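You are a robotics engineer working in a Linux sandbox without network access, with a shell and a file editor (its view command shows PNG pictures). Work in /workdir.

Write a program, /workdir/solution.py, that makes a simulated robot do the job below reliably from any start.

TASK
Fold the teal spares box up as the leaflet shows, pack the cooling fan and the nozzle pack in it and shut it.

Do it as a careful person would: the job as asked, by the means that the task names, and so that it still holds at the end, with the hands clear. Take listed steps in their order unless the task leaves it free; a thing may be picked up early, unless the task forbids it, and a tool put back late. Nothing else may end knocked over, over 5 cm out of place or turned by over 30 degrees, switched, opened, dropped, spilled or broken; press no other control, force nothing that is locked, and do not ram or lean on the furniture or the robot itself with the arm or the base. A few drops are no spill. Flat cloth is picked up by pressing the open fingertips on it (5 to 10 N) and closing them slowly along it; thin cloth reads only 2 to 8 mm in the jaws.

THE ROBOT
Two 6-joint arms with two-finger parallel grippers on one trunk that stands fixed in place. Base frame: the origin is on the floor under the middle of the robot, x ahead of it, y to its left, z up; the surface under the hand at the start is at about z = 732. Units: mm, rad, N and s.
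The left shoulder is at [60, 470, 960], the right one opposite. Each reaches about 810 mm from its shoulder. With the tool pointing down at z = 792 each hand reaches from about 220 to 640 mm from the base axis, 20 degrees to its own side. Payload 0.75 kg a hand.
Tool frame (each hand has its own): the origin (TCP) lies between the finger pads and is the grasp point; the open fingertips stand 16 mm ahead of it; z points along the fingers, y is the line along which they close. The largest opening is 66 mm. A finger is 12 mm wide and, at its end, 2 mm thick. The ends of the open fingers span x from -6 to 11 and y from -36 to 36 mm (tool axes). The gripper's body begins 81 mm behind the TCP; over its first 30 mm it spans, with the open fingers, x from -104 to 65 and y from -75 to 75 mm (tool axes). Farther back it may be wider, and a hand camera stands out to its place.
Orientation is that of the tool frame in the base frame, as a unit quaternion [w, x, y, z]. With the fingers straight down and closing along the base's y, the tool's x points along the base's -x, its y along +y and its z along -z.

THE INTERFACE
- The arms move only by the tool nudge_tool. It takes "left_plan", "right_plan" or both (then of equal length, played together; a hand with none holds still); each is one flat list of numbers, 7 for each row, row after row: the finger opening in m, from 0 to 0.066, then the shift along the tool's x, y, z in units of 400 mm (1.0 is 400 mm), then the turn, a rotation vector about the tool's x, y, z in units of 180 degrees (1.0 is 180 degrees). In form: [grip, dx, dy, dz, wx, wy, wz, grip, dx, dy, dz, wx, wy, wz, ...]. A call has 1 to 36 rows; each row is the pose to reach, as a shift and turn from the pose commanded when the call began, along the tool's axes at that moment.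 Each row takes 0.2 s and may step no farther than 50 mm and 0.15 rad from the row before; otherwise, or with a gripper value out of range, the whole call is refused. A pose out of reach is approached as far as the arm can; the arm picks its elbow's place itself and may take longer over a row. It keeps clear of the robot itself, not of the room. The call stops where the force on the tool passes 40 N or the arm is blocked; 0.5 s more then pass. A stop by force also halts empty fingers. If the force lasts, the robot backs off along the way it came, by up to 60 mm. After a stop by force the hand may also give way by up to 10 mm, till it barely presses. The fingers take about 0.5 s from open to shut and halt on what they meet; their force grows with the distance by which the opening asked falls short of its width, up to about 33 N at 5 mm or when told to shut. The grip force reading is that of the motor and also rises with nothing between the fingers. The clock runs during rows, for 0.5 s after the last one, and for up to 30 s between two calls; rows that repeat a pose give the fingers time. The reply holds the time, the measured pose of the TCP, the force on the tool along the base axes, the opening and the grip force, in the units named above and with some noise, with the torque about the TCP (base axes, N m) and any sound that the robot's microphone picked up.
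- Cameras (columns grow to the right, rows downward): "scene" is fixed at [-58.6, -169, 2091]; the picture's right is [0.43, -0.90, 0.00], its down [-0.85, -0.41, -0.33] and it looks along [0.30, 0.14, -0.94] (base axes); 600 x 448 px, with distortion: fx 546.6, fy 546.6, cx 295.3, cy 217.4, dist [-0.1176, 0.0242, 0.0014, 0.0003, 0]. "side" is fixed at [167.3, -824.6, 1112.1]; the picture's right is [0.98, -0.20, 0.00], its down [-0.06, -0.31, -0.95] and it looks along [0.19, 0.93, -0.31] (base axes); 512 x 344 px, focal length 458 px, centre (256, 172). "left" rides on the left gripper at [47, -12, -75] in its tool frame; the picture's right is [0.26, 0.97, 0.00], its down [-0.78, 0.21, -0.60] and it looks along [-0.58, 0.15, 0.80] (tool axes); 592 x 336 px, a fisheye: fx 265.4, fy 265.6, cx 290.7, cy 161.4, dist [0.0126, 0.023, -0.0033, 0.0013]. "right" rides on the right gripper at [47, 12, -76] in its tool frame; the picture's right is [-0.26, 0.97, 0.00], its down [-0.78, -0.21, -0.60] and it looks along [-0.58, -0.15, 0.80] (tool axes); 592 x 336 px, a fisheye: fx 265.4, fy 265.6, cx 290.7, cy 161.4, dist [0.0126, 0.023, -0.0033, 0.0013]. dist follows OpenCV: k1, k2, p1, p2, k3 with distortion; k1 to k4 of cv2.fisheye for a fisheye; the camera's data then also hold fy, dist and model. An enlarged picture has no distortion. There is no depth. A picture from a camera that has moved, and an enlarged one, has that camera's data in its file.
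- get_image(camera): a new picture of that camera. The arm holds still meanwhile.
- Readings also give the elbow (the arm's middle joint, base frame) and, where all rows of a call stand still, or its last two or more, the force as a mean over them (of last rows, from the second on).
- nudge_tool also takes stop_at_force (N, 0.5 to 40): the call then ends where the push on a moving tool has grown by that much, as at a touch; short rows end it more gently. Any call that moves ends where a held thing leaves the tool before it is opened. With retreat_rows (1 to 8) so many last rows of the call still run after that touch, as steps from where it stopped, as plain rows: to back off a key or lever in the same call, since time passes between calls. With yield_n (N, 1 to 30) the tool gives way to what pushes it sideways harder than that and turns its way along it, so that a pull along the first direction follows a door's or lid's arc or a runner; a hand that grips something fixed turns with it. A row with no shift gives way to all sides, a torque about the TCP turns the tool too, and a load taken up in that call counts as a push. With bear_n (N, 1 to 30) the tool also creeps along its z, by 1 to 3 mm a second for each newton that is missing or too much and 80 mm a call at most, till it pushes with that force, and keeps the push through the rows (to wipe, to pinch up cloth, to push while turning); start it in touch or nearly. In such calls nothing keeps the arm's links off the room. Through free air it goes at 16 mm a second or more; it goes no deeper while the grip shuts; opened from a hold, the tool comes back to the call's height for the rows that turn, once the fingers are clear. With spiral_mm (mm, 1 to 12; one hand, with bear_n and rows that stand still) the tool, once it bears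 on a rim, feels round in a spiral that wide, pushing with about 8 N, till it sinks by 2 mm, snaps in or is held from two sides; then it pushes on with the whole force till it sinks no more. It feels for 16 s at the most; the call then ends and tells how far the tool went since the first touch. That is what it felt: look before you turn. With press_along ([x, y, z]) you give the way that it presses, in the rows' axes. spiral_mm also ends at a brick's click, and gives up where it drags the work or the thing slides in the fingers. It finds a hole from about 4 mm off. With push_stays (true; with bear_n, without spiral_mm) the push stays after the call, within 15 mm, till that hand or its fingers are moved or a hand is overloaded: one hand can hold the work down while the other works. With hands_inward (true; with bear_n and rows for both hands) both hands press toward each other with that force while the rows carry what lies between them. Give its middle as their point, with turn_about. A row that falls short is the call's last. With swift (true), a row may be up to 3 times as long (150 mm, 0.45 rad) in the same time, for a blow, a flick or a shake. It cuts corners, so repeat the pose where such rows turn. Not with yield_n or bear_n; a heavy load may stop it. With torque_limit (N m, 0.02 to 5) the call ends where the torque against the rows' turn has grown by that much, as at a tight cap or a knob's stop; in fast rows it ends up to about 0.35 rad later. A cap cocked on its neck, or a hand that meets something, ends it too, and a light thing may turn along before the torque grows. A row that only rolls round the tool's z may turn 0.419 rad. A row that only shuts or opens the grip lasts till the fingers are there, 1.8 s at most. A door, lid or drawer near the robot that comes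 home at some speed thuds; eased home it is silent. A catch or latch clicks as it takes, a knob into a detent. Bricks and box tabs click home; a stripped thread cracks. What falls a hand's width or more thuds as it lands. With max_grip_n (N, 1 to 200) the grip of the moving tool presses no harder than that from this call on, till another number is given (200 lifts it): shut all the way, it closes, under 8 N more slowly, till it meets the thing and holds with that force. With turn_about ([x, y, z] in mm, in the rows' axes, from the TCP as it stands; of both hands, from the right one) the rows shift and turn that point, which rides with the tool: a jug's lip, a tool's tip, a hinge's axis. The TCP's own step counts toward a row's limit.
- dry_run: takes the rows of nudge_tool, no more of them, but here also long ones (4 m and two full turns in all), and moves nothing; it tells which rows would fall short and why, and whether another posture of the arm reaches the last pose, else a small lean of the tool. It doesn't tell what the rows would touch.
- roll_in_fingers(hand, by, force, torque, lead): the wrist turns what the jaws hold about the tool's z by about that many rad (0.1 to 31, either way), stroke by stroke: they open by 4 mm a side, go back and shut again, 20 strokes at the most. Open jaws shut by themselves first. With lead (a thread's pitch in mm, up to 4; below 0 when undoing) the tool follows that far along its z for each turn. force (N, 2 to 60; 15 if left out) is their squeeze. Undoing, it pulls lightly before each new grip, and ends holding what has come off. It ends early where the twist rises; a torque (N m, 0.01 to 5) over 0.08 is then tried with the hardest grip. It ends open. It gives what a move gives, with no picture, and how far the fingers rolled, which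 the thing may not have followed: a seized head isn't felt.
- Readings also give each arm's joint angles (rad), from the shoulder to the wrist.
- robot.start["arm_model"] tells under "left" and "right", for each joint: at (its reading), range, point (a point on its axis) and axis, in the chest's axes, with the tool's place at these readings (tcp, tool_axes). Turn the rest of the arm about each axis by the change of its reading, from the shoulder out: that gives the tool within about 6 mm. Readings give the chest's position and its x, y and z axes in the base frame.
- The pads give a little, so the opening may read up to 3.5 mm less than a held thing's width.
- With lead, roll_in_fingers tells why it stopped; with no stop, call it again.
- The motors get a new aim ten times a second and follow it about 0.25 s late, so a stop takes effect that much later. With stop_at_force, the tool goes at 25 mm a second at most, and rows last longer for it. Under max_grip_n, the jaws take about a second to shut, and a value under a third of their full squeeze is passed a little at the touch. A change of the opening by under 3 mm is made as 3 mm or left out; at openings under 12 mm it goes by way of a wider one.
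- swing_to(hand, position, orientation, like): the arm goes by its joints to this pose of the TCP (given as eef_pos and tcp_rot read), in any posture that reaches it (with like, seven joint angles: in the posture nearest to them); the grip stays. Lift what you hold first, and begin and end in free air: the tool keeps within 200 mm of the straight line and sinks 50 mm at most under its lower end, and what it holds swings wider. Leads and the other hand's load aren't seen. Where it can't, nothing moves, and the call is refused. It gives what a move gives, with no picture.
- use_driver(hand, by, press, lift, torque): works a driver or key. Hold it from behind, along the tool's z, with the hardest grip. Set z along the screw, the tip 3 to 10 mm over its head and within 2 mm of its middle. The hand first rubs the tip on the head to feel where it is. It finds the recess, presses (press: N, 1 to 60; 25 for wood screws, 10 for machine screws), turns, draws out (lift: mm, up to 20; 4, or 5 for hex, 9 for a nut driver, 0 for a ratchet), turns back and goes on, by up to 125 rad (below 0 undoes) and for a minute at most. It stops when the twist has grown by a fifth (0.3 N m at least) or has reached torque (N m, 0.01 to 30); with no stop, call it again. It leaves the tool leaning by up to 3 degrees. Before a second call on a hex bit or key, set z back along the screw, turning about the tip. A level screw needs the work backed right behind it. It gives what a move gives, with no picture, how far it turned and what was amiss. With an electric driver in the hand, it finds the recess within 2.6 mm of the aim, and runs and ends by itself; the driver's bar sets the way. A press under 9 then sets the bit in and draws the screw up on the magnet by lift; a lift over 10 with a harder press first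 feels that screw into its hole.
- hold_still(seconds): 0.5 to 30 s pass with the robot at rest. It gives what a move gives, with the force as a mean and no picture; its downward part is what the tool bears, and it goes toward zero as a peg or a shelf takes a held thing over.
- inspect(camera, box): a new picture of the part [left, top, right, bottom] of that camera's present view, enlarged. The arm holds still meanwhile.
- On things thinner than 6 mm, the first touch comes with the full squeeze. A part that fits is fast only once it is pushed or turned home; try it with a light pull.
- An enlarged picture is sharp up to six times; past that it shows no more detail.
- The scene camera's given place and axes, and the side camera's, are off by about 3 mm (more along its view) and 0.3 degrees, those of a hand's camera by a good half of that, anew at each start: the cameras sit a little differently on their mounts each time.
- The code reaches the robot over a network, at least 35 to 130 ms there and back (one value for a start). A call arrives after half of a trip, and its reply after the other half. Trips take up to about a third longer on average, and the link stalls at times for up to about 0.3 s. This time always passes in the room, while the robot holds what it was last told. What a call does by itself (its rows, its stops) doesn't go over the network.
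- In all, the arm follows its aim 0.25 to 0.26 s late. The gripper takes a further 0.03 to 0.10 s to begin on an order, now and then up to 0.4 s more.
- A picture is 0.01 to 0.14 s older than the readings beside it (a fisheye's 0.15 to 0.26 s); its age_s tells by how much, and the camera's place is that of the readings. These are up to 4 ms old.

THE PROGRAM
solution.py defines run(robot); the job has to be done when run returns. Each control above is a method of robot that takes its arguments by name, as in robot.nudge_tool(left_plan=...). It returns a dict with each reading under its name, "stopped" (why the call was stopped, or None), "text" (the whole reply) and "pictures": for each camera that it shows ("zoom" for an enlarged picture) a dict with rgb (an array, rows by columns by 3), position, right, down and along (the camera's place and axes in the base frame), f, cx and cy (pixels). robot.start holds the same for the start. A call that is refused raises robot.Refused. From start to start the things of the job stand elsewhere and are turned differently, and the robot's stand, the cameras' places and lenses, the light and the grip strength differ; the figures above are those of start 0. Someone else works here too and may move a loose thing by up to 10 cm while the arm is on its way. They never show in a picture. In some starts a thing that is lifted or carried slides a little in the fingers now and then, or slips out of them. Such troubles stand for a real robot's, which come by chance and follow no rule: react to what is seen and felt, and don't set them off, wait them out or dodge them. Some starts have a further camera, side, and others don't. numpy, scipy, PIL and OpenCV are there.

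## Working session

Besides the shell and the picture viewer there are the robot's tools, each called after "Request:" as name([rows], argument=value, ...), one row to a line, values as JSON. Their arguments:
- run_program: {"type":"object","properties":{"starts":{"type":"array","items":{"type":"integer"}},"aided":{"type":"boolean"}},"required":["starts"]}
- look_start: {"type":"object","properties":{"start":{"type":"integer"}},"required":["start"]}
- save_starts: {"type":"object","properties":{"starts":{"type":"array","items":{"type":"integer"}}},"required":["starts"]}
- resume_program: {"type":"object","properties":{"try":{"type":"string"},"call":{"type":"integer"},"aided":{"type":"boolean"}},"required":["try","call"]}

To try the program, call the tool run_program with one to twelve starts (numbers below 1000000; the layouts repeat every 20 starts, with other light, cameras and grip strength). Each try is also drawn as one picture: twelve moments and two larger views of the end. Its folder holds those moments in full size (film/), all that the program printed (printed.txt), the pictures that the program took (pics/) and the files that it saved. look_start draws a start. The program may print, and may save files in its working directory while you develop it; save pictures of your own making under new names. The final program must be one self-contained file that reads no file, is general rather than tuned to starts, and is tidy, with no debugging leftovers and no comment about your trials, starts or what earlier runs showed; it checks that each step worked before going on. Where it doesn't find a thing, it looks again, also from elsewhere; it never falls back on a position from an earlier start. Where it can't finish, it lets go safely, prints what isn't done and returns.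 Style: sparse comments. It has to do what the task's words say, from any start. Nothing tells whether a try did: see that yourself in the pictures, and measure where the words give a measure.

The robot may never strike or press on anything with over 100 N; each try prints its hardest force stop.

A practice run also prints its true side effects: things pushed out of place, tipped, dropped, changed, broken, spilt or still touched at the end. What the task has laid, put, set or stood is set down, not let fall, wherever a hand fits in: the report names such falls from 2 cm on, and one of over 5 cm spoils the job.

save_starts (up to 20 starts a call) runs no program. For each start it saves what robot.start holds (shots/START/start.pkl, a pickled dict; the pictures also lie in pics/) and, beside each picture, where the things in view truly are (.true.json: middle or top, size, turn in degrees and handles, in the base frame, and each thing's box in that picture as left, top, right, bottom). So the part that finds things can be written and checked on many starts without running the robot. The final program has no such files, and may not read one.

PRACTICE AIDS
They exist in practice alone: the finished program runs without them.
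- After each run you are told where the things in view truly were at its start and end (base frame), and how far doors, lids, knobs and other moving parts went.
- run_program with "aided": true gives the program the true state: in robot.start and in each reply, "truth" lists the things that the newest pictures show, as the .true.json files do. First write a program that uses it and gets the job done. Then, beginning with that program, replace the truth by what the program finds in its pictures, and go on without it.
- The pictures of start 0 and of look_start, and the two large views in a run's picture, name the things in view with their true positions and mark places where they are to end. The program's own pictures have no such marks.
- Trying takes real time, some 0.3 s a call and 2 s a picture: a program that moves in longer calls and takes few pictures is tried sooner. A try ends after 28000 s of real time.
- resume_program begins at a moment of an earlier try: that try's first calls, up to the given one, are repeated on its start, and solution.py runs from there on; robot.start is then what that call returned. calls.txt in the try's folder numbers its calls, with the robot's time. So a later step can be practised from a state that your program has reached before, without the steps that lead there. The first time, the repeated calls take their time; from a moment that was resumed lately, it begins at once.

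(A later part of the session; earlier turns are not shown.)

View /workdir/v/a.png

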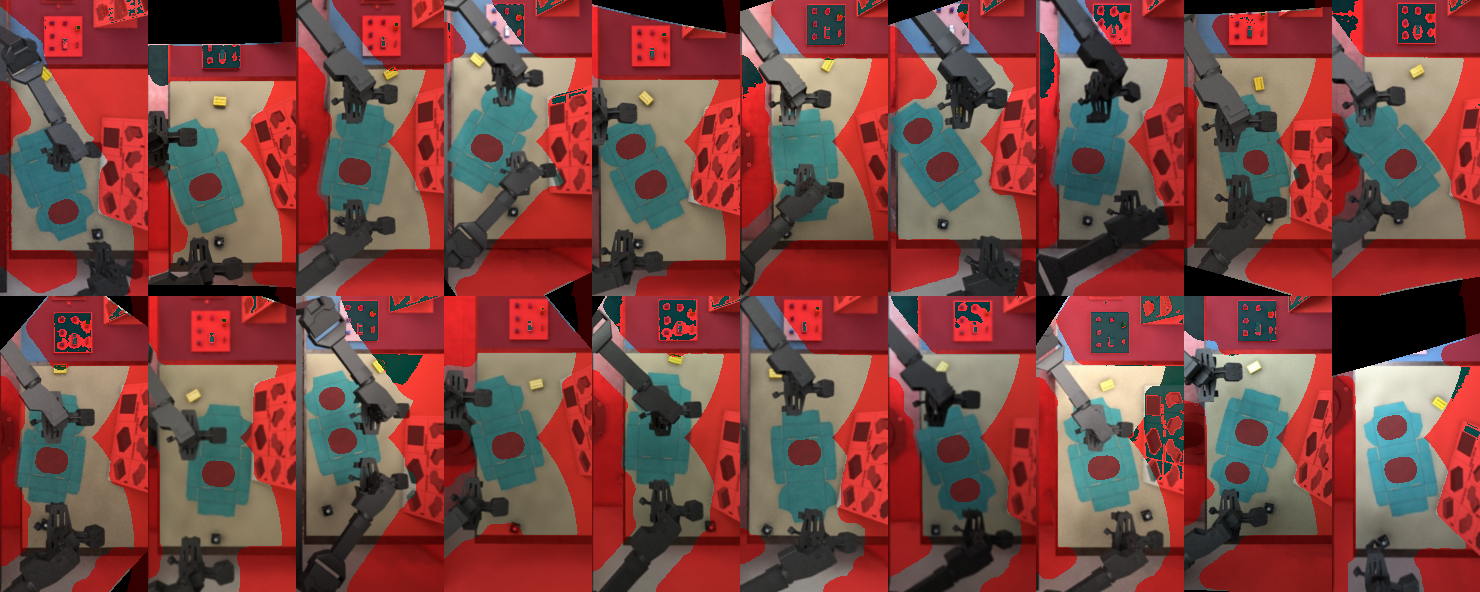

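```bash
cd /workdir/fin && cat build.sh && wc -l p1.py p2.py p3.py p4.py && cat p1.py
```

```text
#!/bin/sh
cd /workdir/fin && cat p1.py p2.py p3.py p4.py > prog.py && python3 -c "import prog"
  385 p1.py
  314 p2.py
  285 p3.py
  550 p4.py
 1534 total
"""Fold the teal spares box, pack the cooling fan and the nozzle pack in it, and shut it.

Lengths are in mm, forces in N, angles in degrees. The box's frame has u across the box, v toward
its lid and z up; it is mirrored where the lid lies to the left, and the arms then swap parts.
"""
import re
from contextlib import suppress
from functools import partial
from itertools import product
from operator import itemgetter

import cv2
import numpy as np
from scipy.optimize import least_squares
from scipy.spatial import cKDTree
from scipy.spatial.transform import Rotation

TABLE = 732.0
EYE = np.eye(3)
X, Y, Z = EYE


class Failed(Exception):
    """A move did not come off; its step may be tried again."""


class GaveUp(Exception):
    """The job cannot go on."""


# Geometry

def cs(angle):
    return np.cos(np.radians(angle)), np.sin(np.radians(angle))


def Rx(angle):
    c, s = cs(angle)
    return np.array([[1, 0, 0], [0, c, -s], [0, s, c]])


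def Ry(angle):
    c, s = cs(angle)
    return np.array([[c, 0, s], [0, 1, 0], [-s, 0, c]])


def Rz(angle):
    c, s = cs(angle)
    return np.array([[c, -s, 0], [s, c, 0], [0, 0, 1]])


def rot(vector):
    return Rotation.from_rotvec(np.radians(vector)).as_matrix()


def rotvec(R):
    return np.degrees(Rotation.from_matrix(R).as_rotvec())


def atan2(y, x):
    return np.degrees(np.arctan2(y, x))


def acos(x):
    return np.degrees(np.arccos(np.clip(x, -1, 1)))


def wrap(angle):
    return (angle + 180) % 360 - 180


def norm(vectors):
    return np.linalg.norm(vectors, axis=-1)


def unit(vectors):
    return vectors / (norm(vectors)[..., None] + 1e-9)


def block(xs, ys, zs):
    return np.array(list(product(xs, ys, zs)), float)


def aim(heading, pitch, roll=0):
    """Tool axes with the fingers pointing toward heading and down by pitch."""
    return Rz(heading) @ Ry(pitch) @ Rx(roll) @ Ry(90)


TIP = (2.5, 0, 16)
HEEL = (8.5, 0, 16)


class Pose:
    """The tool's own point at p, its axes R, its opening, and the force it is to exert."""

    def __init__(self, p, R, grip, force=(0, 0, 0), point=TIP):
        flip = np.array([1, np.sign(np.linalg.det(R)), 1])
        self.p, self.force = np.array(p, float), np.array(force, float)
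        self.R, self.grip, self.point = R * flip, grip, flip * point
        self.tcp = self.p - self.R @ self.point

    def but(self, shift=(0, 0, 0), grip=None, force=(0, 0, 0)):
        return Pose(self.p + shift, self.R, self.grip if grip is None else grip, force, self.point)

    def toward(self, other, share):
        def mix(a, b):
            return a + (b - a) * share
        return Pose(mix(self.p, other.p), self.R @ rot(rotvec(self.R.T @ other.R) * share),
                    mix(self.grip, other.grip), mix(self.force, other.force), mix(self.point, other.point))


class Frame:
    def __init__(self, origin, axes):
        self.origin, self.axes = np.array(origin, float), axes

    def at(self, points):
        return self.origin + np.asarray(points) @ self.axes.T

    def local(self, points):
        return (points - self.origin) @ self.axes

    def sub(self, origin=(0, 0, 0), axes=EYE):
        return Frame(self.at(origin), self.axes @ axes)

    def about(self, centre, axes):
        return self.sub(centre, axes).sub(-np.array(centre))

    def pose(self, p, R, grip, force=(0, 0, 0), point=TIP):
        return Pose(self.at(p), self.axes @ R, grip, self.axes @ force, point)


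# The arms

UPPER, UPPER_BEND, FOREARM, WRIST = 305.85, 11.227, 300.0, 199.7
LIMITS = np.array([[-175, -104, 2, -175, -105, -175], [175, 70, 178, 175, 126, 175]])
FRICTION = np.array([0.13, 1.2, 0.36, 0.1, 0.12, 0.2])
STIFFNESS = np.array([2970, 7330, 4010, 436, 908, 175])  # N mm per degree
PLATE_FRONT, PLATE_TOP = 178, 833
HAND_PARTS = [block((-25, 25), (-75, 75), (-81, -104)),
              block((20, 65), (-25, 25), (-74, -105)),
              block((-108, -25), (-24, 24), (-98, -140)),
              block((-32, 32), (-32, 32), (-104, -225))]


def fingers(opening):
    inner = opening / 2
    finger = np.r_[block((-3, 8), (inner, inner + 3), (16,)), block((-24, 26), (inner, inner + 26), (-45, -81))]
    return [finger, finger * (1, -1, 1)]


def hand_gap(pose, points):
    """The least distance from the hand to any of the points."""
    local, half = Frame(pose.tcp, pose.R).local(points), pose.grip / 2
    parts = HAND_PARTS + [block((-12, 14), (-half - 13, half + 13), (16, -15)),
                          block((-24, 26), (-half - 26, half + 26), (-15, -81))]
    return min(norm(local - local.clip(part.min(0), part.max(0))).min(initial=np.inf) for part in parts)


class Arm:
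    def __init__(self, name, reply):
        self.name = name
        self.sign = -1 if name == 'left' else 1
        self.shoulder = np.array([60.0, -470 * self.sign, 960])
        self.offsets, self.mount, self.heading, self.lift = np.zeros((4, 6))
        self.read(reply)
        self.order = self.read_p, self.read_R
        self.settle(66)

    def read(self, reply):
        if self.name + '_eef_pos' in reply:
            self.read_q = np.degrees(reply[self.name + '_joint angles'])[[0, 1, 3, 4, 5, 6]]
            self.read_p = np.array(reply[self.name + '_eef_pos'])
            self.read_R = Rotation.from_quat(np.roll(reply[self.name + '_tcp_rot'], -1)).as_matrix()
            self.width = reply[self.name + '_width']

    @property
    def q(self):
        return self.read_q + self.offsets

    @property
    def tip(self):
        return Frame(*self.tool(self.q)).at(TIP)

    @property
    def miss(self):
        return Frame(*self.tool(self.q)).at(self.goal.point) - self.goal.p

    def trim(self):
        """Allow from now on for what the last move, through free air, fell short by."""
        self.lift = self.lift + self.goal_q - self.q

    def settle(self, grip):
        """Take the measured pose as the one that the next move starts from."""
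        self.goal_q, self.goal = self.q, Pose(self.tip, self.tool(self.q)[1], grip)

    def links(self, q):
        base = Rz(self.sign * q[0])
        elbow = self.shoulder + base @ Ry(q[1] + UPPER_BEND) @ Z * UPPER
        forearm = base @ Ry(q[1] + q[2] - 90)
        wrist = elbow + forearm[:, 0] * FOREARM
        R = forearm @ Rx(self.sign * q[3]) @ Ry(q[4]) @ Rx(self.sign * q[5]) @ Ry(90)
        return base, elbow, forearm, wrist, R

    def tool(self, q):
        *_, wrist, R = self.links(q)
        return wrist + R[:, 2] * WRIST, R

    def spare_reach(self, pose):
        return UPPER + FOREARM - norm(pose.tcp - pose.R[:, 2] * WRIST - self.shoulder)

    def in_reach(self, pose):
        """The pose, drawn toward the shoulder if it lies beyond full stretch."""
        return pose.but(unit(self.shoulder - pose.tcp + pose.R[:, 2] * WRIST) * max(3 - self.spare_reach(pose), 0))

    def solve(self, pose):
        w = pose.tcp - pose.R[:, 2] * WRIST - self.shoulder
        span, heading = norm(w), atan2(w[1], w[0])
        q1 = acos(w[2] / span) - acos((UPPER**2 + span**2 - FOREARM**2) / (2 * UPPER * span)) - UPPER_BEND
        q2 = 180 - acos((UPPER**2 + FOREARM**2 - span**2) / (2 * UPPER * FOREARM)) + UPPER_BEND
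        M = (Rz(heading) @ Ry(q1 + q2 - 90)).T @ pose.R @ Ry(-90)
        return np.array([self.sign * heading, q1, q2, self.sign * atan2(M[1, 0], -M[2, 0]),
                         acos(M[0, 0]), self.sign * atan2(M[0, 1], M[0, 2])])

    def joint_room(self, q):
        return min((q - self.offsets - LIMITS[0]).min(), (LIMITS[1] - q + self.offsets).min())

    def sag(self, q):
        """How far the joints sink under the arm's own weight."""
        base, elbow, _, wrist, R = self.links(q)
        mass = np.array([0.8, 1.1, 1.1])
        out = np.array([self.shoulder + (elbow - self.shoulder) * 0.68, elbow + (wrist - elbow) * 0.55,
                        wrist + R[:, 2] * 80]) @ base[:, 0]
        return np.array([0, 1.324e-3 * mass @ (out - self.shoulder @ base[:, 0]),
                         0.687e-3 * mass[1:] @ (out[1:] - elbow @ base[:, 0]), 0, 0, 0])

    def give(self, q, pose):
        """How far the joints must be asked beyond q to exert the pose's force."""
        base, elbow, forearm, wrist, R = self.links(q)
        axes = [self.sign * Z, base[:, 1], base[:, 1], self.sign * forearm[:, 0],
                (forearm @ Rx(self.sign * q[3]))[:, 1], self.sign * R[:, 2]]
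        levers = pose.p - np.array([self.shoulder, self.shoulder, elbow, wrist, wrist, wrist])
        return np.cross(axes, levers) @ pose.force / STIFFNESS

    def ease(self, path):
        """How far a path keeps from full stretch, a straight wrist, the joints' ends and the robot's plate."""
        poses = path[:1] + [a.toward(b, share) for a, b in zip(path, path[1:])
                            for share in ((0.25, 0.5, 0.75, 1) if np.abs(a.R - b.R).max() > 0.2 else (1,))]
        angles = [self.solve(pose) for pose in poses]
        least = -50 if np.any(np.abs(np.diff(angles, axis=0)) > 180) else 5
        for pose, q in zip(poses, angles):
            hand = Frame(pose.tcp, pose.R).at(np.vstack(HAND_PARTS))
            plate = np.maximum(hand[:, 0] - PLATE_FRONT, hand[:, 2] - PLATE_TOP).min()
            least = min(least, self.spare_reach(pose) / 2 - 6, q[4] - 14, self.joint_room(q) - 4, plate / 2 - 9)
        return least

    def choose(self, path, *options):
        """The easiest of the paths that the options give; each option's first value is preferred."""
        def merit(choice):
            return self.ease(path(*choice)) - 0.04 * sum(abs(c - o[0]) for c, o in zip(choice, options))
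        return max(product(*options), key=merit)

    def solids(self):
        base, elbow, forearm, wrist, R = self.links(self.q)
        upper = Frame(self.shoulder, base @ Ry(self.q[1] + UPPER_BEND))
        return [Frame(*self.tool(self.q)).at(part) for part in fingers(self.width) + HAND_PARTS] + [
            Frame(elbow, forearm).at(block((-30, FOREARM + 25), (-36, 36), (-30, 30))),
            upper.at(block((-60, 40), (-45, 45), (-40, UPPER + 30)))]


class Rig:
    """Plays paths of poses, allowing for the joints' offsets, sag, friction and give."""

    def __init__(self, robot):
        self.robot = robot
        self.arms = [Arm(name, robot.start) for name in ('left', 'right')]
        self.clicks = 0

    def call(self, control, **arguments):
        try:
            reply = getattr(self.robot, control)(**arguments)
        except self.robot.Refused as refusal:
            raise Failed(f'{control} was refused: {refusal}') from None
        for arm in self.arms:
            arm.read(reply)
        self.clicks += ' '.join(re.findall(r'heard:.*', reply['text'])).count('click')
        return reply

    def wait(self, seconds):
        self.call('hold_still', seconds=seconds)

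    def swing(self, arm, pose):
        q = arm.solve(pose) - arm.offsets
        p, R = arm.tool(q)
        self.call('swing_to', hand=arm.name, position=p.tolist(), like=np.radians(np.insert(q, 2, 0)).tolist(),
                  orientation=np.roll(Rotation.from_matrix(R).as_quat(), 1).tolist())
        arm.settle(arm.goal.grip)
        arm.order, arm.lift = (p, R), np.zeros(6)

    @staticmethod
    def sample(paths, speed, turn, hold):
        """Each arm's poses, one for every row."""
        count = max(map(len, paths.values()))
        paths = {arm: [arm.goal, *path] + [path[-1]] * (count - len(path)) for arm, path in paths.items()}
        times = [max(max(norm(b.tcp - a.tcp + (b.R - a.R) @ TIP) / speed, norm(rotvec(a.R.T @ b.R)) / turn,
                         abs(b.grip - a.grip) / 100, norm(b.force - a.force) / 25, 1e-3)
                     for a, b in (path[k:k + 2] for path in paths.values())) for k in range(count)]
        ends = np.r_[0, np.cumsum(times)]
        rows = int(np.ceil(ends[-1] / 0.2))
        places = np.interp(np.arange(1, rows + hold + 1) / rows * ends[-1], ends, range(count + 1))
        legs = np.minimum(places.astype(int), count - 1)
        return {arm: [path[k].toward(path[k + 1], place - k) for k, place in zip(legs, places)]
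                for arm, path in paths.items()}

    @staticmethod
    def trace(arm, poses):
        """For each pose: itself, its joint angles, the joints' way of travel and the angles to ask for."""
        heading, last, steps = arm.heading, arm.q + arm.give(arm.goal_q, arm.goal), []
        for pose in poses:
            q = arm.solve(pose)
            if arm.spare_reach(pose) < 0.5 or arm.joint_room(q) < 1:
                raise Failed(f'the {arm.name} hand cannot reach {pose.p.round()}')
            wanted = q + arm.give(q, pose)
            moving = np.abs(wanted - last) > 0.07
            heading, last = np.where(moving, np.sign(wanted - last), heading), np.where(moving, wanted, last)
            steps.append((pose, q, heading, wanted - arm.offsets - arm.sag(q) + FRICTION * heading))
        return steps

    @staticmethod
    def rows(traces, first):
        """As many rows as one call takes, from a step on, and the step that each row belongs to."""
        rows, last, owners = {arm: [] for arm in traces}, {arm: arm.order for arm in traces}, []
        for k in range(first, min(map(len, traces.values()))):
            ends = {arm: arm.tool(steps[k][3] + arm.lift) for arm, steps in traces.items()}
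            moves = {arm: (p - last[arm][0], rotvec(last[arm][1].T @ R)) for arm, (p, R) in ends.items()}
            parts = 1 + int(max(max(norm(shift) / 48, norm(turn) / 8.3) for shift, turn in moves.values()))
            if owners and len(owners) + parts > 36:
                break
            for (arm, (shift, turn)), share in product(moves.items(), np.arange(1, parts + 1) / parts):
                (p, R), origin = last[arm], Frame(*arm.order)
                rows[arm] += [np.clip(traces[arm][k][0].grip, 0, 66) / 1000, *origin.local(p + shift * share) / 400,
                              *rotvec(origin.axes.T @ R @ rot(turn * share)) / 180]
            last, owners = ends, owners + [k] * parts
        return rows, last, owners

    def plan(self, paths, speed=100, turn=30, hold=1):
        return {arm: self.trace(arm, poses) for arm, poses in self.sample(paths, speed, turn, hold).items()}

    def move(self, paths, speed=100, turn=30, hold=1, **options):
        traces = self.plan(paths, speed, turn, hold)
        count, done = min(map(len, traces.values())), 0
        for _ in range(count + 3):
            rows, orders, owners = self.rows(traces, done)
            plans = {arm.name + '_plan': [float(x) for x in row] for arm, row in rows.items()}
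            reply = self.call('nudge_tool', **plans, **options)
            for arm, steps in traces.items():
                arm.order, (arm.goal, arm.goal_q, arm.heading, _) = orders[arm], steps[owners[-1]]
            done, stop = owners[-1] + 1, reply['stopped']
            if stop:
                # After a stop the motors hold the measured pose and bear the arms' weight by themselves.
                for arm in self.arms:
                    arm.order, arm.lift = (arm.read_p, arm.read_R), arm.sag(arm.q)
                row = re.search(r'row (\d+).*left the tool', stop)
                if not row:
                    self.abort(stop)
                done = min(owners[min(int(row[1]), len(owners)) - 1] + 1, count - 1)
                for arm in self.arms:
                    traces.setdefault(arm, self.trace(arm, [arm.goal]) * count)
            elif 'out of reach' in reply['text']:
                for arm in traces:
                    if f'{arm.name} hand out of reach' in reply['text']:
                        arm.order = arm.tool(arm.read_q - arm.sag(arm.q) + arm.lift)
                self.abort('a pose was out of reach')
            if done == count:
                return
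        self.abort('a move kept stopping')

    def abort(self, why):
        for arm in self.arms:
            arm.settle(arm.goal.grip)
        raise Failed(why)

    def go(self, arm, *path, **options):
        self.move({arm: path}, **options)
```

```bash
cd /workdir/fin && cat p2.py
```

```text
# The box

def both_halves(half):
    return half + [(-u, v) for u, v in reversed(half)]


def mirrored(outline, su, sv=1):
    return [(su * u, sv * v) for u, v in outline]


SIDE = [(86.5, -68.8), (139.4, -68.8), (139.4, 68.8), (86.5, 68.8)]
EAR = [(90, 68.3), (137.8, 68.3), (137.8, 108.3), (128.2, 128.1), (90, 128.1)]
WING = [(82, 131.2), (90.9, 133), (100.2, 138.6), (109.2, 149), (126.5, 180.3), (126.5, 233.3), (82, 250.5)]
ENDS, WALLS = {1: 'near', -1: 'far'}, {1: 'back', -1: 'front'}
# Each panel's parent, the (u, v) that leads square onto its crease, and its outline in the flat blank.
PANELS = {
    'base': (None, None, both_halves([(86.5, -71.6), (86.5, 71.6)])),
    'front wall': ('base', (0, -71.6), both_halves([(88, -124.6), (86.5, -71.6)])),
    'wall top': ('front wall', (0, -124.6), both_halves([(84, -131.3), (84, -124.6)])),
    'inner wall': ('wall top', (0, -131.3), both_halves([(80.7, -182.7), (83.8, -131.3)])),
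    'back wall': ('base', (0, 71.6), both_halves([(86.5, 71.6), (86.5, 124.6)])),
    'lid': ('back wall', (0, 124.6), both_halves([(82.6, 124.6), (82.6, 257.6)])),
    'flap': ('lid', (0, 257.6), both_halves([(77, 257.6), (65.3, 302)])),
    **{f'{end} side': ('base', (su * 86.5, 0), mirrored(SIDE, su)) for su, end in ENDS.items()},
    **{f'{end} front ear': (f'{end} side', (0, -68.3), mirrored(EAR, su, -1)) for su, end in ENDS.items()},
    **{f'{end} back ear': (f'{end} side', (0, 68.3), mirrored(EAR, su)) for su, end in ENDS.items()},
    **{f'{end} wing': ('lid', (su * 82, 0), mirrored(WING, su)) for su, end in ENDS.items()}}
NAMES = list(PANELS)
HALF_CARD = 1.5


def panel_frames(angles):
    frames = {'base': Frame((0, 0, HALF_CARD), EYE)}
    for name, angle in zip(NAMES[1:], angles):
        parent, (u, v), _ = PANELS[name]
        frames[name] = frames[parent].about((u, v, 0), Rx(angle * np.sign(v)) if v else Ry(-angle * np.sign(u)))
    return frames


def card_model():
    """The panels as slabs (planes, and which of them are teal), and points along their edges."""
    planes, teal = np.tile([0, 0, 1, -HALF_CARD], (len(NAMES), 9, 1)), np.ones((len(NAMES), 9), bool)
    edges = []
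    for i, name in enumerate(NAMES):
        outline = np.array([(u, v, 0) for u, v in PANELS[name][2]])
        creases = [np.array([*crease, 0]) for other, (parent, crease, _) in PANELS.items()
                   if parent and name in (other, parent)]
        planes[i, 0, 2] = -1
        for k, (a, b) in enumerate(zip(outline, np.roll(outline, -1, 0))):
            along = unit(b - a)
            out = np.cross(along, Z) * np.sign(np.cross(along, Z) @ (a - outline.mean(0)))
            planes[i, k + 2] = [*out, -out @ a]
            teal[i, k + 2] = any(max(abs((end - c) @ unit(c)) for end in (a, b)) < 1 for c in creases)
            edges += [(i, *(a + along * s + Z * face), *along)
                      for s in np.arange(2.5, norm(b - a) - 2, 4.5) for face in (HALF_CARD, -HALF_CARD)]
    edges = np.array(edges)
    return planes, teal, edges[:, 0].astype(int), edges[:, 1:4], edges[:, 4:]


PLANES, PLANE_IS_TEAL, EDGE_PANEL, EDGE_POINT, EDGE_ALONG = card_model()


class Box:
    """A state of the box: x, y and heading in the job's own coordinates, then the creases' angles."""

    def __init__(self, state, mirror):
        self.state, self.mirror = np.array(state, float), mirror
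        self.place = self.state[:3]
        self.frame = Frame((state[0], mirror * state[1], TABLE), np.diag([1, mirror, 1]) @ Rz(state[2]))
        frames = panel_frames(self.state[3:]).values()
        self.origins = self.frame.at([frame.origin for frame in frames])
        self.axes = self.frame.axes @ np.array([frame.axes for frame in frames])

    def __getitem__(self, name):
        return self.state[2 + NAMES.index(name)]

    def moved(self, place):
        return Box([*place, *self.state[3:]], self.mirror)

    def bent(self, angles):
        return Box([*self.place, *(angles.get(name, self[name]) for name in NAMES[1:])], self.mirror)

    def outlines(self):
        return [Frame(origin, axes).at([(u, v, 0) for u, v in outline])
                for origin, axes, (_, _, outline) in zip(self.origins, self.axes, PANELS.values())]

    def edge_points(self, which=slice(None), ahead=0):
        panel, points = EDGE_PANEL[which], EDGE_POINT[which] + ahead * EDGE_ALONG[which]
        return self.origins[panel] + np.einsum('nij,nj->ni', self.axes[panel], points)

    def shows_teal(self, eye, targets):
        """Whether each ray from the eye meets a teal face first."""
        normals = np.einsum('pij,pkj->pki', self.axes, PLANES[..., :3])
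        gaps = np.einsum('pki,pi->pk', normals, self.origins - eye) - PLANES[..., 3]
        rates = (unit(targets - eye) @ normals.reshape(-1, 3).T).reshape(-1, *gaps.shape) + 1e-9
        depths = gaps / rates
        entries = np.where(rates < 0, depths, 0)
        entry = entries.max(2)
        entry[entry > np.where(rates > 0, depths, np.inf).min(2)] = np.inf
        rays, first = np.arange(len(targets)), entry.argmin(1)
        return np.isfinite(entry[rays, first]) & PLANE_IS_TEAL[first, entries[rays, first].argmax(1)]


# Seeing

TABLE_MAP = (170, -620), (820, 680)


def tealness(rgb):
    return (rgb[..., 1] - rgb[..., 0]) / (rgb.mean(-1) + 12)


class View:
    """A picture, moved by a correction of its camera's place, with what the arms hide blanked out."""

    def __init__(self, picture, correction, hidden=()):
        self.picture = picture
        self.eye = correction.at(picture['position'])
        self.axes = np.array([picture[axis] for axis in ('right', 'down', 'along')]) @ correction.axes.T
        self.rgb = cv2.GaussianBlur(picture['rgb'].astype(np.float32), (0, 0), 0.7)
        mask = np.zeros(self.rgb.shape[:2], np.uint8)
        for solid in hidden:
            if picture.get('model') == 'fisheye' or norm(unit(solid - self.eye) - self.axes[2]).min() < 0.8:
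                cv2.fillConvexPoly(mask, cv2.convexHull(self.project(solid).clip(-9999, 9999).astype(np.int32)), 1)
        self.rgb[cv2.dilate(mask, np.ones((7, 7), np.uint8)) > 0] = np.nan

    def correction(self, slip):
        """The camera's slip (a shift, then a turn about itself) as a motion of the whole frame."""
        return Frame(slip[:3], EYE).about(self.eye, rot(slip[3:]))

    def project(self, points, slip=None):
        if slip is not None:
            points = self.correction(slip).local(points)
        x, y, z = np.moveaxis((points - self.eye) @ self.axes.T, -1, 0)
        lens, k = self.picture, self.picture.get('dist')
        if lens.get('model') == 'fisheye':
            radius = np.hypot(x, y) + 1e-9
            angle = np.arctan2(radius, z)
            scale = angle * np.polyval([*k[3::-1], 1], angle**2) / radius
            a, b = x * scale, y * scale
        else:
            a, b = x / z, y / z
            if k is not None:
                r2 = np.minimum(a * a + b * b, 1.5)
                scale = np.polyval([k[4], k[1], k[0], 1], r2)
                a, b = (a * scale + 2 * k[2] * a * b + k[3] * (r2 + 2 * a * a),
                        b * scale + 2 * k[3] * a * b + k[2] * (r2 + 2 * b * b))
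        return np.stack([lens['cx'] + lens['f'] * a, lens['cy'] + lens.get('fy', lens['f']) * b], -1)

    def colours(self, pixels):
        pixels = pixels.astype(np.float32)
        return cv2.remap(self.rgb, pixels[..., 0], pixels[..., 1], cv2.INTER_LINEAR, borderValue=(np.nan,) * 3)

    def from_above(self, low, high, cell, height=0):
        """A map of a level plane: each cell's place and colour."""
        x, y = np.meshgrid(np.arange(low[0], high[0], cell), np.arange(low[1], high[1], cell))
        places = np.dstack([x, y, np.full(x.shape, TABLE + height)])
        return places[..., :2], self.colours(self.project(places))


def match_edges(view, box, reach, slip=None):
    """The teal borders that the box should show, and where within reach (pixels) the picture has them."""
    which = np.arange(len(EDGE_PANEL))
    eye = view.eye if slip is None else view.eye + slip[:3]
    points = box.edge_points(which)
    along = box.edge_points(which, 1) - points
    across = np.cross(unit(points - eye), along)
    keep = (norm(across) > 0.35) & np.isfinite(view.colours(view.project(points, slip)[None])[0, :, 0])
    across = unit(across) * norm(points - eye)[:, None] / view.picture['f']
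    teal = np.zeros((4, len(which)), bool)
    teal[:, keep] = [box.shows_teal(eye, (points + k * across)[keep]) for k in (-2, -0.3, 0.3, 2)]
    keep &= (teal[0] == teal[1]) & (teal[1] != teal[2]) & (teal[2] == teal[3])
    if not keep.any():
        return which[keep], np.zeros((0, 2)), np.zeros((0, 2)), keep[keep]
    which, points, along = which[keep], points[keep], along[keep]
    pixels = view.project(points, slip)
    normals = unit(view.project(points + along, slip) - pixels)[:, ::-1] * (1, -1)
    outward = view.project(points + (across * np.where(teal[0], 1, -1)[:, None])[keep], slip) - pixels
    normals *= np.sign((normals * outward).sum(1))[:, None]
    steps = np.arange(-reach - 3, reach + 3.1, 0.5)
    rgb = view.colours(pixels[:, None] + normals[:, None] * steps[:, None])
    level = np.clip((tealness(rgb) - 0.08) / 0.3, 0, 1)
    drop = np.nan_to_num(level[:, 2:-10] - level[:, 10:-2])
    best = np.argmax(drop * (1 - 0.3 * np.abs(steps[6:-6]) / reach), 1)
    rows, near = np.arange(len(best))[:, None], best[:, None] + np.arange(12)
    slope = np.nan_to_num(np.diff(rgb[..., 0] - rgb[..., 1]))[rows, near].clip(1e-3) ** 2
    offsets = (slope * (steps[near] + 0.25)).sum(1) / slope.sum(1)
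    return which, pixels + normals * offsets[:, None], normals, drop[rows[:, 0], best] > 0.55


def fit(view, box, prior, spread, reaches):
    """Fit the box's state and the camera's slip to a picture, each as far as its spread lets it."""
    values, free, split = np.r_[box.state, np.zeros(6)], spread > 0, len(box.state)

    def errors(x, sample):
        values[free] = x
        pixels = view.project(Box(values[:split], box.mirror).edge_points(which[sample]), values[split:])
        return ((pixels - targets[sample]) * normals[sample]).sum(1)

    def cost(x, noise):
        e = errors(x, found) / noise
        return np.r_[np.sign(e) * np.sqrt(np.log1p(e * e)), (x - prior[free]) / spread[free]]

    for reach in reaches:
        which, targets, normals, found = match_edges(view, Box(values[:split], box.mirror), reach, values[split:])
        if found.sum() < 12:
            return box, np.zeros(6), 0.0
        best = least_squares(cost, values[free], args=(max(reach / 4, 1),), x_scale='jac', max_nfev=15).x
        close = np.abs(errors(best, found)) < 1.5
    return Box(values[:split], box.mirror), values[split:], close.sum() / (len(found) + 20)


def scan(view, box, name):
    """The box with one crease at the angle that agrees best with the picture, or in doubt as expected."""
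    def agreement(candidate):
        found = match_edges(view, candidate, 3)[3]
        return found.sum() - 0.45 * len(found) + (4 if 'ear' in name else 11) * (abs(candidate[name] - box[name]) < 12)

    angles = np.arange(0, 95, 1.2) if name in ('back wall', 'lid') else range(0, 112, 4)
    return max((box.bent({name: angle}) for angle in angles), key=agreement)


def search(view, shapes, span, turns, cell=4):
    """The shape of the box, its place within span and its turn, whose outline covers the most teal."""
    half, origin = 330 // cell, shapes[0].frame.origin
    reach = span + half * cell
    places, rgb = view.from_above(origin - reach, origin + reach + 1, cell)
    evidence = np.nan_to_num(np.clip((tealness(rgb) - 0.23) / 0.15, -1, 1))
    results = []
    for box, turn in product(shapes, turns):
        stamp = np.zeros((2 * half + 1,) * 2, np.uint8)
        for corners in box.moved(box.place + (0, 0, turn)).outlines():
            shadow = view.eye + (corners - view.eye) * (view.eye[2] - TABLE) / (view.eye[2] - corners[:, 2:])
            cv2.fillConvexPoly(stamp, (((shadow - origin)[:, :2] / cell + half) * 16).astype(np.int32), 1, shift=4)
        _, score, _, (i, j) = cv2.minMaxLoc(cv2.matchTemplate(evidence, stamp.astype(np.float32), cv2.TM_CCORR))
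        x, y = places[j + half, i + half]
        results.append((score, box.moved((x, box.mirror * y, box.place[2] + turn))))
    return max(results, key=itemgetter(0))[1]


def stands_out(feature, size, cell, eye):
    """For each cell of a map: by how much a block there outdoes all four rims, and at which heading.

    The map lies at half the block's height; eye is the camera's place from the map's middle.
    """
    layers = np.dstack([np.nan_to_num(feature), np.isfinite(feature)]).astype(np.float32)
    half = int((np.hypot(*size[:2]) / 2 + 18) / cell)
    grid = np.dstack(np.meshgrid(*[np.arange(-half, half + 1) * cell] * 2))
    levels = np.array([grid + (eye[:2] - grid) * z / eye[2] for z in np.linspace(-0.5, 0.5, 7) * size[2]])
    headings = np.arange(0, 90 if size[0] == size[1] else 180, 2 * cell)

    def mean(mask):
        total, share = cv2.split(cv2.filter2D(layers, -1, mask / mask.sum(), borderType=cv2.BORDER_CONSTANT))
        return np.where(share > 0.5, total / (share + 1e-6), np.nan)

    scores = []
    for heading in headings:
        local = levels @ Rz(heading)[:2, :2]
        beyond = np.abs(local) - np.array(size[:2]) / 2
        distance = beyond.max(-1).min(0)
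        rim = (distance > cell / 2) & (distance < 3 * cell + 1)
        rims = [mean(rim & (beyond[3].argmax(-1) == k) & (local[3, ..., k] * side > 0))
                for k in (0, 1) for side in (1, -1)]
        band = mean((distance < 0) & (distance > -3 * cell - 1))
        scores.append(np.nan_to_num(band - 0.8 * np.max(rims, 0) - 0.2 * np.median(rims, 0), nan=-1))
    return np.max(scores, 0), headings[np.argmax(scores, 0)]


def blackness(rgb):
    return -np.log(rgb.max(-1) + 10) - 1.5 * np.clip(np.ptp(rgb, axis=-1) / (rgb.mean(-1) + 12), 0.1, 0.35)


def yellowness(rgb):
    """Yellow counts, and so does the white that glare makes of it."""
    yellow, blue = rgb[..., :2].min(-1), rgb[..., 2]
    glare = 3 * np.log(rgb[..., 1].clip(190) + 10)
    return np.log((yellow - blue / 2).clip(40) + 30) + ((yellow - blue) / (rgb.mean(-1) + 12)).clip(0) + glare


class Thing:
    def __init__(self, name, size, feature, least_contrast):
        self.name, self.size, self.feature, self.least_contrast = name, size, feature, least_contrast
        self.place, self.heading, self.ground = None, 0, None

    def candidates(self, view, low=TABLE_MAP[0], high=TABLE_MAP[1], cell=3):
        """The contrast, place and heading of the likeliest spots on its ground, best first."""
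        places, rgb = view.from_above(low, high, cell, self.size[2] / 2)
        middle = np.array([*places.mean((0, 1)), TABLE + self.size[2] / 2])
        score, headings = stands_out(self.feature(rgb), self.size, cell, view.eye - middle)
        score[self.ground.query(places)[0] > 8] = -1
        for _ in range(4):
            best = np.unravel_index(score.argmax(), score.shape)
            yield score[best], np.array([*places[best], TABLE]), headings[best]
            score[norm(places - places[best]) < 40] = -1

    def find(self, view, near, span=75):
        contrast, place, heading = next(self.candidates(view, near - span, near + span, 1.5))
        if contrast > self.least_contrast:
            self.place, self.heading = place, heading
        return contrast > self.least_contrast


def table_top(view, box):
    """A map's cells, and among them the even surface round the box and what the picture does not show."""
    places, rgb = view.from_above(*TABLE_MAP, 2.5)
    shade = cv2.GaussianBlur(np.log(np.nan_to_num(rgb, nan=1e3) + 10), (0, 0), 1.2)
    even = (np.hypot(*np.gradient(shade, axis=(0, 1))).max(-1) < 0.022) & (tealness(rgb) < 0.15)
    labels = cv2.connectedComponents(even.astype(np.uint8), connectivity=4)[1]
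    close = norm(places - box.frame.at((0, 60, 0))[:2]) < 290
    warm = rgb[..., 1] > np.maximum(0.8 * rgb[..., 0], rgb[..., 2])
    counts = np.bincount(labels[even & close & warm], minlength=2)
    return places, np.isin(labels, np.flatnonzero(counts > max(0.15 * counts.max(), 1))), np.isnan(rgb[..., 0])
```

```bash
cd /workdir/fin && cat p3.py
```

```text
# The job

# Where the box lies best (x, y, heading) for each stage of the work.
FOR_SIDES, FOR_FRONT, FOR_LOCK, FOR_LID = STOPS = np.array([(408, 22, 160), (412, 22, 169), (405, -10, 172),
                                                            (410, -5, 184)])
MIDDLE = np.array([400, 0, TABLE])
SURVEY = [((-30, -60, 130), 50, 75, 0), ((-20, -90, 100), 50, 80, 70), ((20, 40, 110), 55, 55, 40),
          ((10, -30, 80), 85, 55, -20), ((-40, -60, 100), 55, 80, -70), ((40, -60, 100), 25, 55, -40)]
CAMERA_SPREAD = np.array([3.5, 3.5, 5, 0.35, 0.35, 0.35])


def true_hand(arm, reading, offsets, mount):
    q, p, R = reading
    (p0, R0), (p1, R1) = arm.tool(q), arm.tool(q + offsets)
    return Frame(p + p1 - p0, R1 @ R0.T @ R).sub(mount[:3], rot(mount[3:]))


class Shot:
    """A picture from a hand's camera with that arm's readings."""

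    def __init__(self, rig, arm):
        self.picture = rig.call('get_image', camera=arm.name)['pictures'][arm.name]
        self.arm, self.reading, self.width = arm, (arm.read_q, arm.read_p, arm.read_R), arm.width

    def hand(self):
        return true_hand(self.arm, self.reading, self.arm.offsets, self.arm.mount)

    def view(self):
        hand, (_, p, R) = self.hand(), self.reading
        return View(self.picture, hand.sub(axes=R.T).sub(-p), [hand.at(f) for f in fingers(self.width)])


def camera_shift(shots):
    """How far a hand's camera is off its given place, from the fingertips' corners in its pictures."""
    view, hand = View(shots[0].picture, Frame((0, 0, 0), EYE)), Frame(*shots[0].reading[1:])
    shade = np.log(np.max([shot.picture['rgb'] for shot in shots], (0, 3)) + np.float32(10))
    tips, seen = block((8,), (-33, 33), (16,)), []
    for tip in tips:
        corner, *sides = view.project(hand.at(tip + [(0, 0, 0), (-5, 0, 0), (1.5, 2 * np.sign(tip[1]), -5)]))
        x, y = corner.round().astype(int) - 22
        patch = shade[y:y + 45, x:x + 45]
        patch = np.clip(patch - np.percentile(patch, 5), 0, 0.9).astype(np.float32)
        dark = np.argwhere(patch < 0.45)[:, ::-1]
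        point = dark[(dark @ unit(corner - sides).sum(0)).argmax()].clip(1, 43)
        seen.append(cv2.cornerSubPix(patch, np.float32([[point]]), (5, 5), (1, 1), (3, 30, 0.01))[0, 0] + (x, y))
    best = least_squares(lambda shift: (view.project(hand.at(tips - shift)) - seen).ravel(), np.zeros(3))
    return best.x if norm(best.fun) < 2.5 and norm(best.x) < 12 else None


class Bench:
    """The arms, the cameras and what is known of the box and the things."""

    def __init__(self, robot):
        self.rig = Rig(robot)
        self.go, self.move, self.wait = self.rig.go, self.rig.move, self.rig.wait
        self.scene = robot.start['pictures']['scene']
        self.correction = Frame((0, 0, 0), EYE)
        self.box, self.loose, self.parked = None, set(), {}
        self.front_arm, self.lid_arm = self.rig.arms

    def clear(self, *arms):
        """Let go, back out and swing the hands over the robot's own plate, out of the camera's way."""
        for arm in arms or self.rig.arms:
            if self.parked.get(arm) is arm.order:
                continue
            if arm.tip[2] < TABLE + 190:
                loose = arm.goal.but(grip=min(arm.width + 16, 66) if arm.goal.grip < arm.width - 1 else None)
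                out = loose.but(-45 * loose.R[:, 2])
                up = out.but(Z * max(TABLE + 190 - out.p[2], 0))
                self.go(arm, *map(arm.in_reach, (loose, loose, out, up)), speed=130, max_grip_n=200)
            self.rig.swing(arm, Pose((70, -220 * arm.sign, 950), aim(88 * arm.sign, 85), arm.goal.grip))
            self.parked[arm] = arm.order

    def approach(self, arm, pose, hold=1):
        """Come down to a pose from high above it."""
        high = arm.in_reach(pose.but(Z * max(TABLE + 190 - pose.p[2], 0)))
        self.go(arm, high, pose, speed=180, turn=45, hold=hold)

    def overview(self, points=None, margin=20):
        """A picture from the scene camera, enlarged on the points if any are given."""
        if points is None:
            picture = self.rig.call('get_image', camera='scene')['pictures']['scene']
        else:
            spread = (points[:, None] + block(*[(-margin, margin)] * 2, (0,))).reshape(-1, 3)
            pixels = View(self.scene, self.correction).project(spread)
            whole, low, high = np.array(self.scene['rgb'].shape[1::-1]), pixels.min(0), pixels.max(0)
            size = np.clip(((high - low) / whole).max(), 1 / 6, 1) * whole
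            corner = np.clip((low + high - size) / 2, 0, whole - size)
            picture = self.rig.call('inspect', camera='scene', box=[int(x) for x in (*corner, *corner + size)])
            picture = picture['pictures']['zoom']
        return View(picture, self.correction, [solid for arm in self.rig.arms for solid in arm.solids()])

    def refine(self, view, box, unknown):
        spread = np.r_[20, 20, 8, [4 * (name in self.loose) for name in NAMES[1:]], np.zeros(6)]
        if unknown:
            box = fit(view, box, np.r_[box.state, np.zeros(6)], spread, (18, 9, 4))[0]
            for name in unknown:
                box = scan(view, box, name)
        box, _, support = fit(view, box, np.r_[box.state, np.zeros(6)], spread, (6, 3) if unknown else (18, 9, 4))
        return support, box

    def look(self, *unknown, elsewhere=None):
        """Measure the box anew, the creases named at any angle; returns how far it has shifted."""
        before = self.box
        self.loose.update(unknown)
        support, box = self.refine(self.overview(np.vstack(before.outlines())), before, unknown)
        if support < 0.6:
            grid = product(range(0, 91, 15), repeat=len(unknown)) if support < 0.42 else ()
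            shapes = [before, *(before.bent(dict(zip(unknown, angles))) for angles in grid)]
            other = search(elsewhere or self.overview(), shapes, 150, range(-45, 46, 3))
            other = self.refine(self.overview(np.vstack(other.outlines())), other, unknown)
            support, box = max((support, box), other, key=itemgetter(0))
        if support < 0.3:
            raise Failed('the box cannot be made out')
        self.box = box
        return norm(box.edge_points() - box.moved(before.place).edge_points()).max()

    def views(self):
        """Pictures of the whole table: from the scene camera, then from the hands held over it."""
        self.clear()
        yield self.overview()
        for arm, pitch in product(self.rig.arms, (76, 64, 88, 52)):
            self.go(arm, Pose((270, -280 * arm.sign, 1020), aim(0, pitch), 66), speed=180, turn=45, hold=3)
            view = Shot(self.rig, arm).view()
            self.clear()
            yield view

    def take_stock(self, *unknown):
        """Measure the box with the hands clear of it."""
        for _ in range(2):
            with suppress(Failed):
                self.clear()
                return self.look(*unknown)
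        for view in self.views():
            with suppress(Failed):
                return self.look(*unknown, elsewhere=view)
        raise GaveUp('the box cannot be made out')

    def find_blank(self):
        flat = Box(np.r_[450, 50, np.zeros(len(NAMES))], 1)
        for view in self.views():
            box = search(view, [flat], 280, range(0, 360, 3))
            x, y, heading = box.place
            if abs(wrap(heading)) < 90:
                box = Box(np.r_[x, -y, wrap(-heading) + 180, box.state[3:]], -1)
            close = self.overview(np.vstack(box.outlines()))
            spread = np.r_[50, 50, 20, np.zeros(len(NAMES) - 1), CAMERA_SPREAD]
            box, slip, support = fit(close, box, np.r_[box.state, np.zeros(6)], spread, (14, 7, 3, 3))
            if support > 0.5:
                self.box, self.correction = box, close.correction(slip)
                self.front_arm, self.lid_arm = self.rig.arms[::box.mirror]
                return
        raise GaveUp('the flat box was not found')

    def survey(self, arm):
        """Pictures of the blank from several poses of one hand, each with the blank's place at the time."""
        for _ in range(3):
            shots = []
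            for offset, heading, pitch, roll in SURVEY:
                self.go(arm, Pose(MIDDLE + offset * np.array([1, arm.sign, 1]),
                                  aim(heading * arm.sign, pitch, roll * arm.sign), 66), speed=180, turn=40, hold=3)
                shots.append((Shot(self.rig, arm), self.box))
            self.clear()
            if self.look() < 2:
                return shots
        raise GaveUp('the box does not lie still')

    def calibrate(self):
        """Find the joints' offsets and the cameras' errors that make all pictures of the blank agree."""
        shots = [shot for arm in self.rig.arms for shot in self.survey(arm)]
        spread = np.r_[np.tile(np.repeat([3, 3, 2, 0.25], 3), 2), 5, 5, 0.3]
        prior = np.zeros(len(spread))
        for first, arm in zip((6, 18), self.rig.arms):
            shift = camera_shift([shot for shot, _ in shots if shot.arm is arm])
            if shift is not None:
                prior[first:first + 3], spread[first:first + 3] = shift, 0.4
        values, seen = prior, {}

        def drift(x):
            return Frame((x[24], x[25], 0), EYE).about(MIDDLE, Rz(x[26]))

        def errors(x):
            parts, world = [(x - prior) / spread], drift(x)
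            for shot, hand in seen.items():
                own = x[:24].reshape(2, 2, 6)[self.rig.arms.index(shot.arm)]
                model = true_hand(shot.arm, shot.reading, *own)
                parts += [(model.origin - world.at(hand.origin)) / 0.8,
                          rotvec(model.axes @ (world.axes @ hand.axes).T) / 0.27]
            return np.concatenate(parts)

        for shot, box in shots * 2:
            view = shot.view()
            reaches = (10, 5, 3) if shot in seen else (40, 30, 20, 12, 6, 3)
            slack = np.r_[np.zeros(len(box.state)), 20, 20, 20, 5, 5, 5]
            _, slip, support = fit(view, box, np.r_[box.state, np.zeros(6)], slack, reaches)
            if support > 0.55:
                hand = shot.hand()
                seen[shot] = view.correction(slip).sub(hand.origin, hand.axes)
                values = least_squares(errors, values, x_scale=spread, loss='soft_l1', f_scale=2, max_nfev=8).x
                for arm, own in zip(self.rig.arms, values[:24].reshape(2, 2, 6)):
                    arm.offsets, arm.mount = own
        if min(sum(shot.arm is arm for shot in seen) for arm in self.rig.arms) < 3:
            raise GaveUp('the hands could not be measured against the blank')
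        for arm in self.rig.arms:
            arm.settle(66)
        self.correction = drift(values).sub(self.correction.origin, self.correction.axes)
        self.look()

    def confirm(self, slack=15):
        if self.look() > slack:
            raise Failed('the box was moved')

    def press(self, arm, spot, headings, pitches, force, grip=60, above=70, turn=0):
        """Hold the box down with two fingertips at a spot of its own frame, turned by turn."""
        def path(heading, pitch):
            touch = self.box.frame.sub(Z / 2, Rz(turn)).pose(spot, aim(heading, pitch), grip, point=HEEL)
            return [touch.but(Z * above), touch.but(Z * 12), touch, touch, touch.but(force=-Z * force)]
        choice = arm.choose(path, headings, pitches)
        self.go(arm, path(*choice)[0], speed=180, turn=45)
        self.confirm()
        self.go(arm, *path(*choice), speed=60)
        self.look()

    def take_card(self, arm, low=0.8, high=7):
        self.go(arm, arm.goal.but(grip=0), hold=4)
        if not low < arm.width < high:
            raise Failed('the card is not in the grip')

    def drag(self, goal):
        """Slide the blank over the table under the fingertips of both hands."""
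        spots = {self.front_arm: (-80, (125, 110, 140, 95)), self.lid_arm: (160, (-100, -85, -115, -70))}
        frames = [self.box.moved(place).frame for place in np.linspace(self.box.place, goal, 5)]
        paths = {}
        for arm, (v, headings) in spots.items():
            def path(heading, pitch):
                return [frame.pose((0, v, 3.5), aim(heading, pitch), 20, point=HEEL) for frame in frames]
            paths[arm] = path(*arm.choose(path, headings, (60, 50, 42, 70, 80)))
        self.move({arm: [path[0].but(Z * 80)] for arm, path in paths.items()}, speed=180, turn=45)
        if self.look() > 8:
            return
        self.move({arm: [path[0].but(Z * 12), path[0], path[0], path[0].but(force=-Z * 7)]
                   for arm, path in paths.items()}, speed=60)
        self.move({arm: [pose.but(force=3 * unit(path[-1].p - path[0].p) - Z * 7) for pose in path]
                   for arm, path in paths.items()}, speed=60, turn=20, hold=2)
        self.move({arm: [arm.goal.but(force=-Z * 5), arm.goal.but()] for arm in paths})

    def haul(self, goal):
        """Slide the box over the table by one of its sides."""
        frames = [self.box.moved(place).frame for place in np.linspace(self.box.place, goal, 5)]

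        def path(arm, su, pitch):
            R = aim(90 if arm is self.front_arm else -90, pitch)
            along = [frame.pose((su * 86.5, 0, 30), R, 0) for frame in frames]
            return [along[0].but(Z * 70, 40), along[0].but(grip=40), *along, along[-1].but(Z * 70, 30)]

        def merit(choice):
            arm, _, pitch = choice
            return arm.ease(path(*choice)) - abs(pitch - 80) / 10

        choice = max(product((self.front_arm, self.lid_arm), (1, -1), (88, 80, 72, 64)), key=merit)
        arm, (hover, take, *along, leave) = choice[0], path(*choice)
        self.approach(arm, hover)
        if self.look() > 8:
            return
        self.go(arm, take, speed=80)
        self.take_card(arm)
        self.go(arm, *(pose.but(force=-Z * 2) for pose in along), speed=70, turn=20, hold=2)
        self.go(arm, along[-1].but(grip=30), leave)

    def bring(self, goal, slack=9):
        """See that the box lies within slack (mm at its walls) of the goal."""
        target = self.box.place
        for _ in range(7):
            way, lag = goal - self.box.place, np.clip(target - self.box.place, -4, 4)
            if norm(way * (1, 1, 2.5)) < slack:
                return
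            target = self.box.place + way * min(1, 55 / max(abs(way[2]), 1)) + lag * (lag * way > 0)
            slide = self.haul if self.box['front wall'] > 20 else self.drag
            slide(target)
            self.clear()
            self.look()
        if norm((goal - self.box.place) * (1, 1, 2.5)) > 2 * slack:
            raise Failed('the box could not be slid into place')
```

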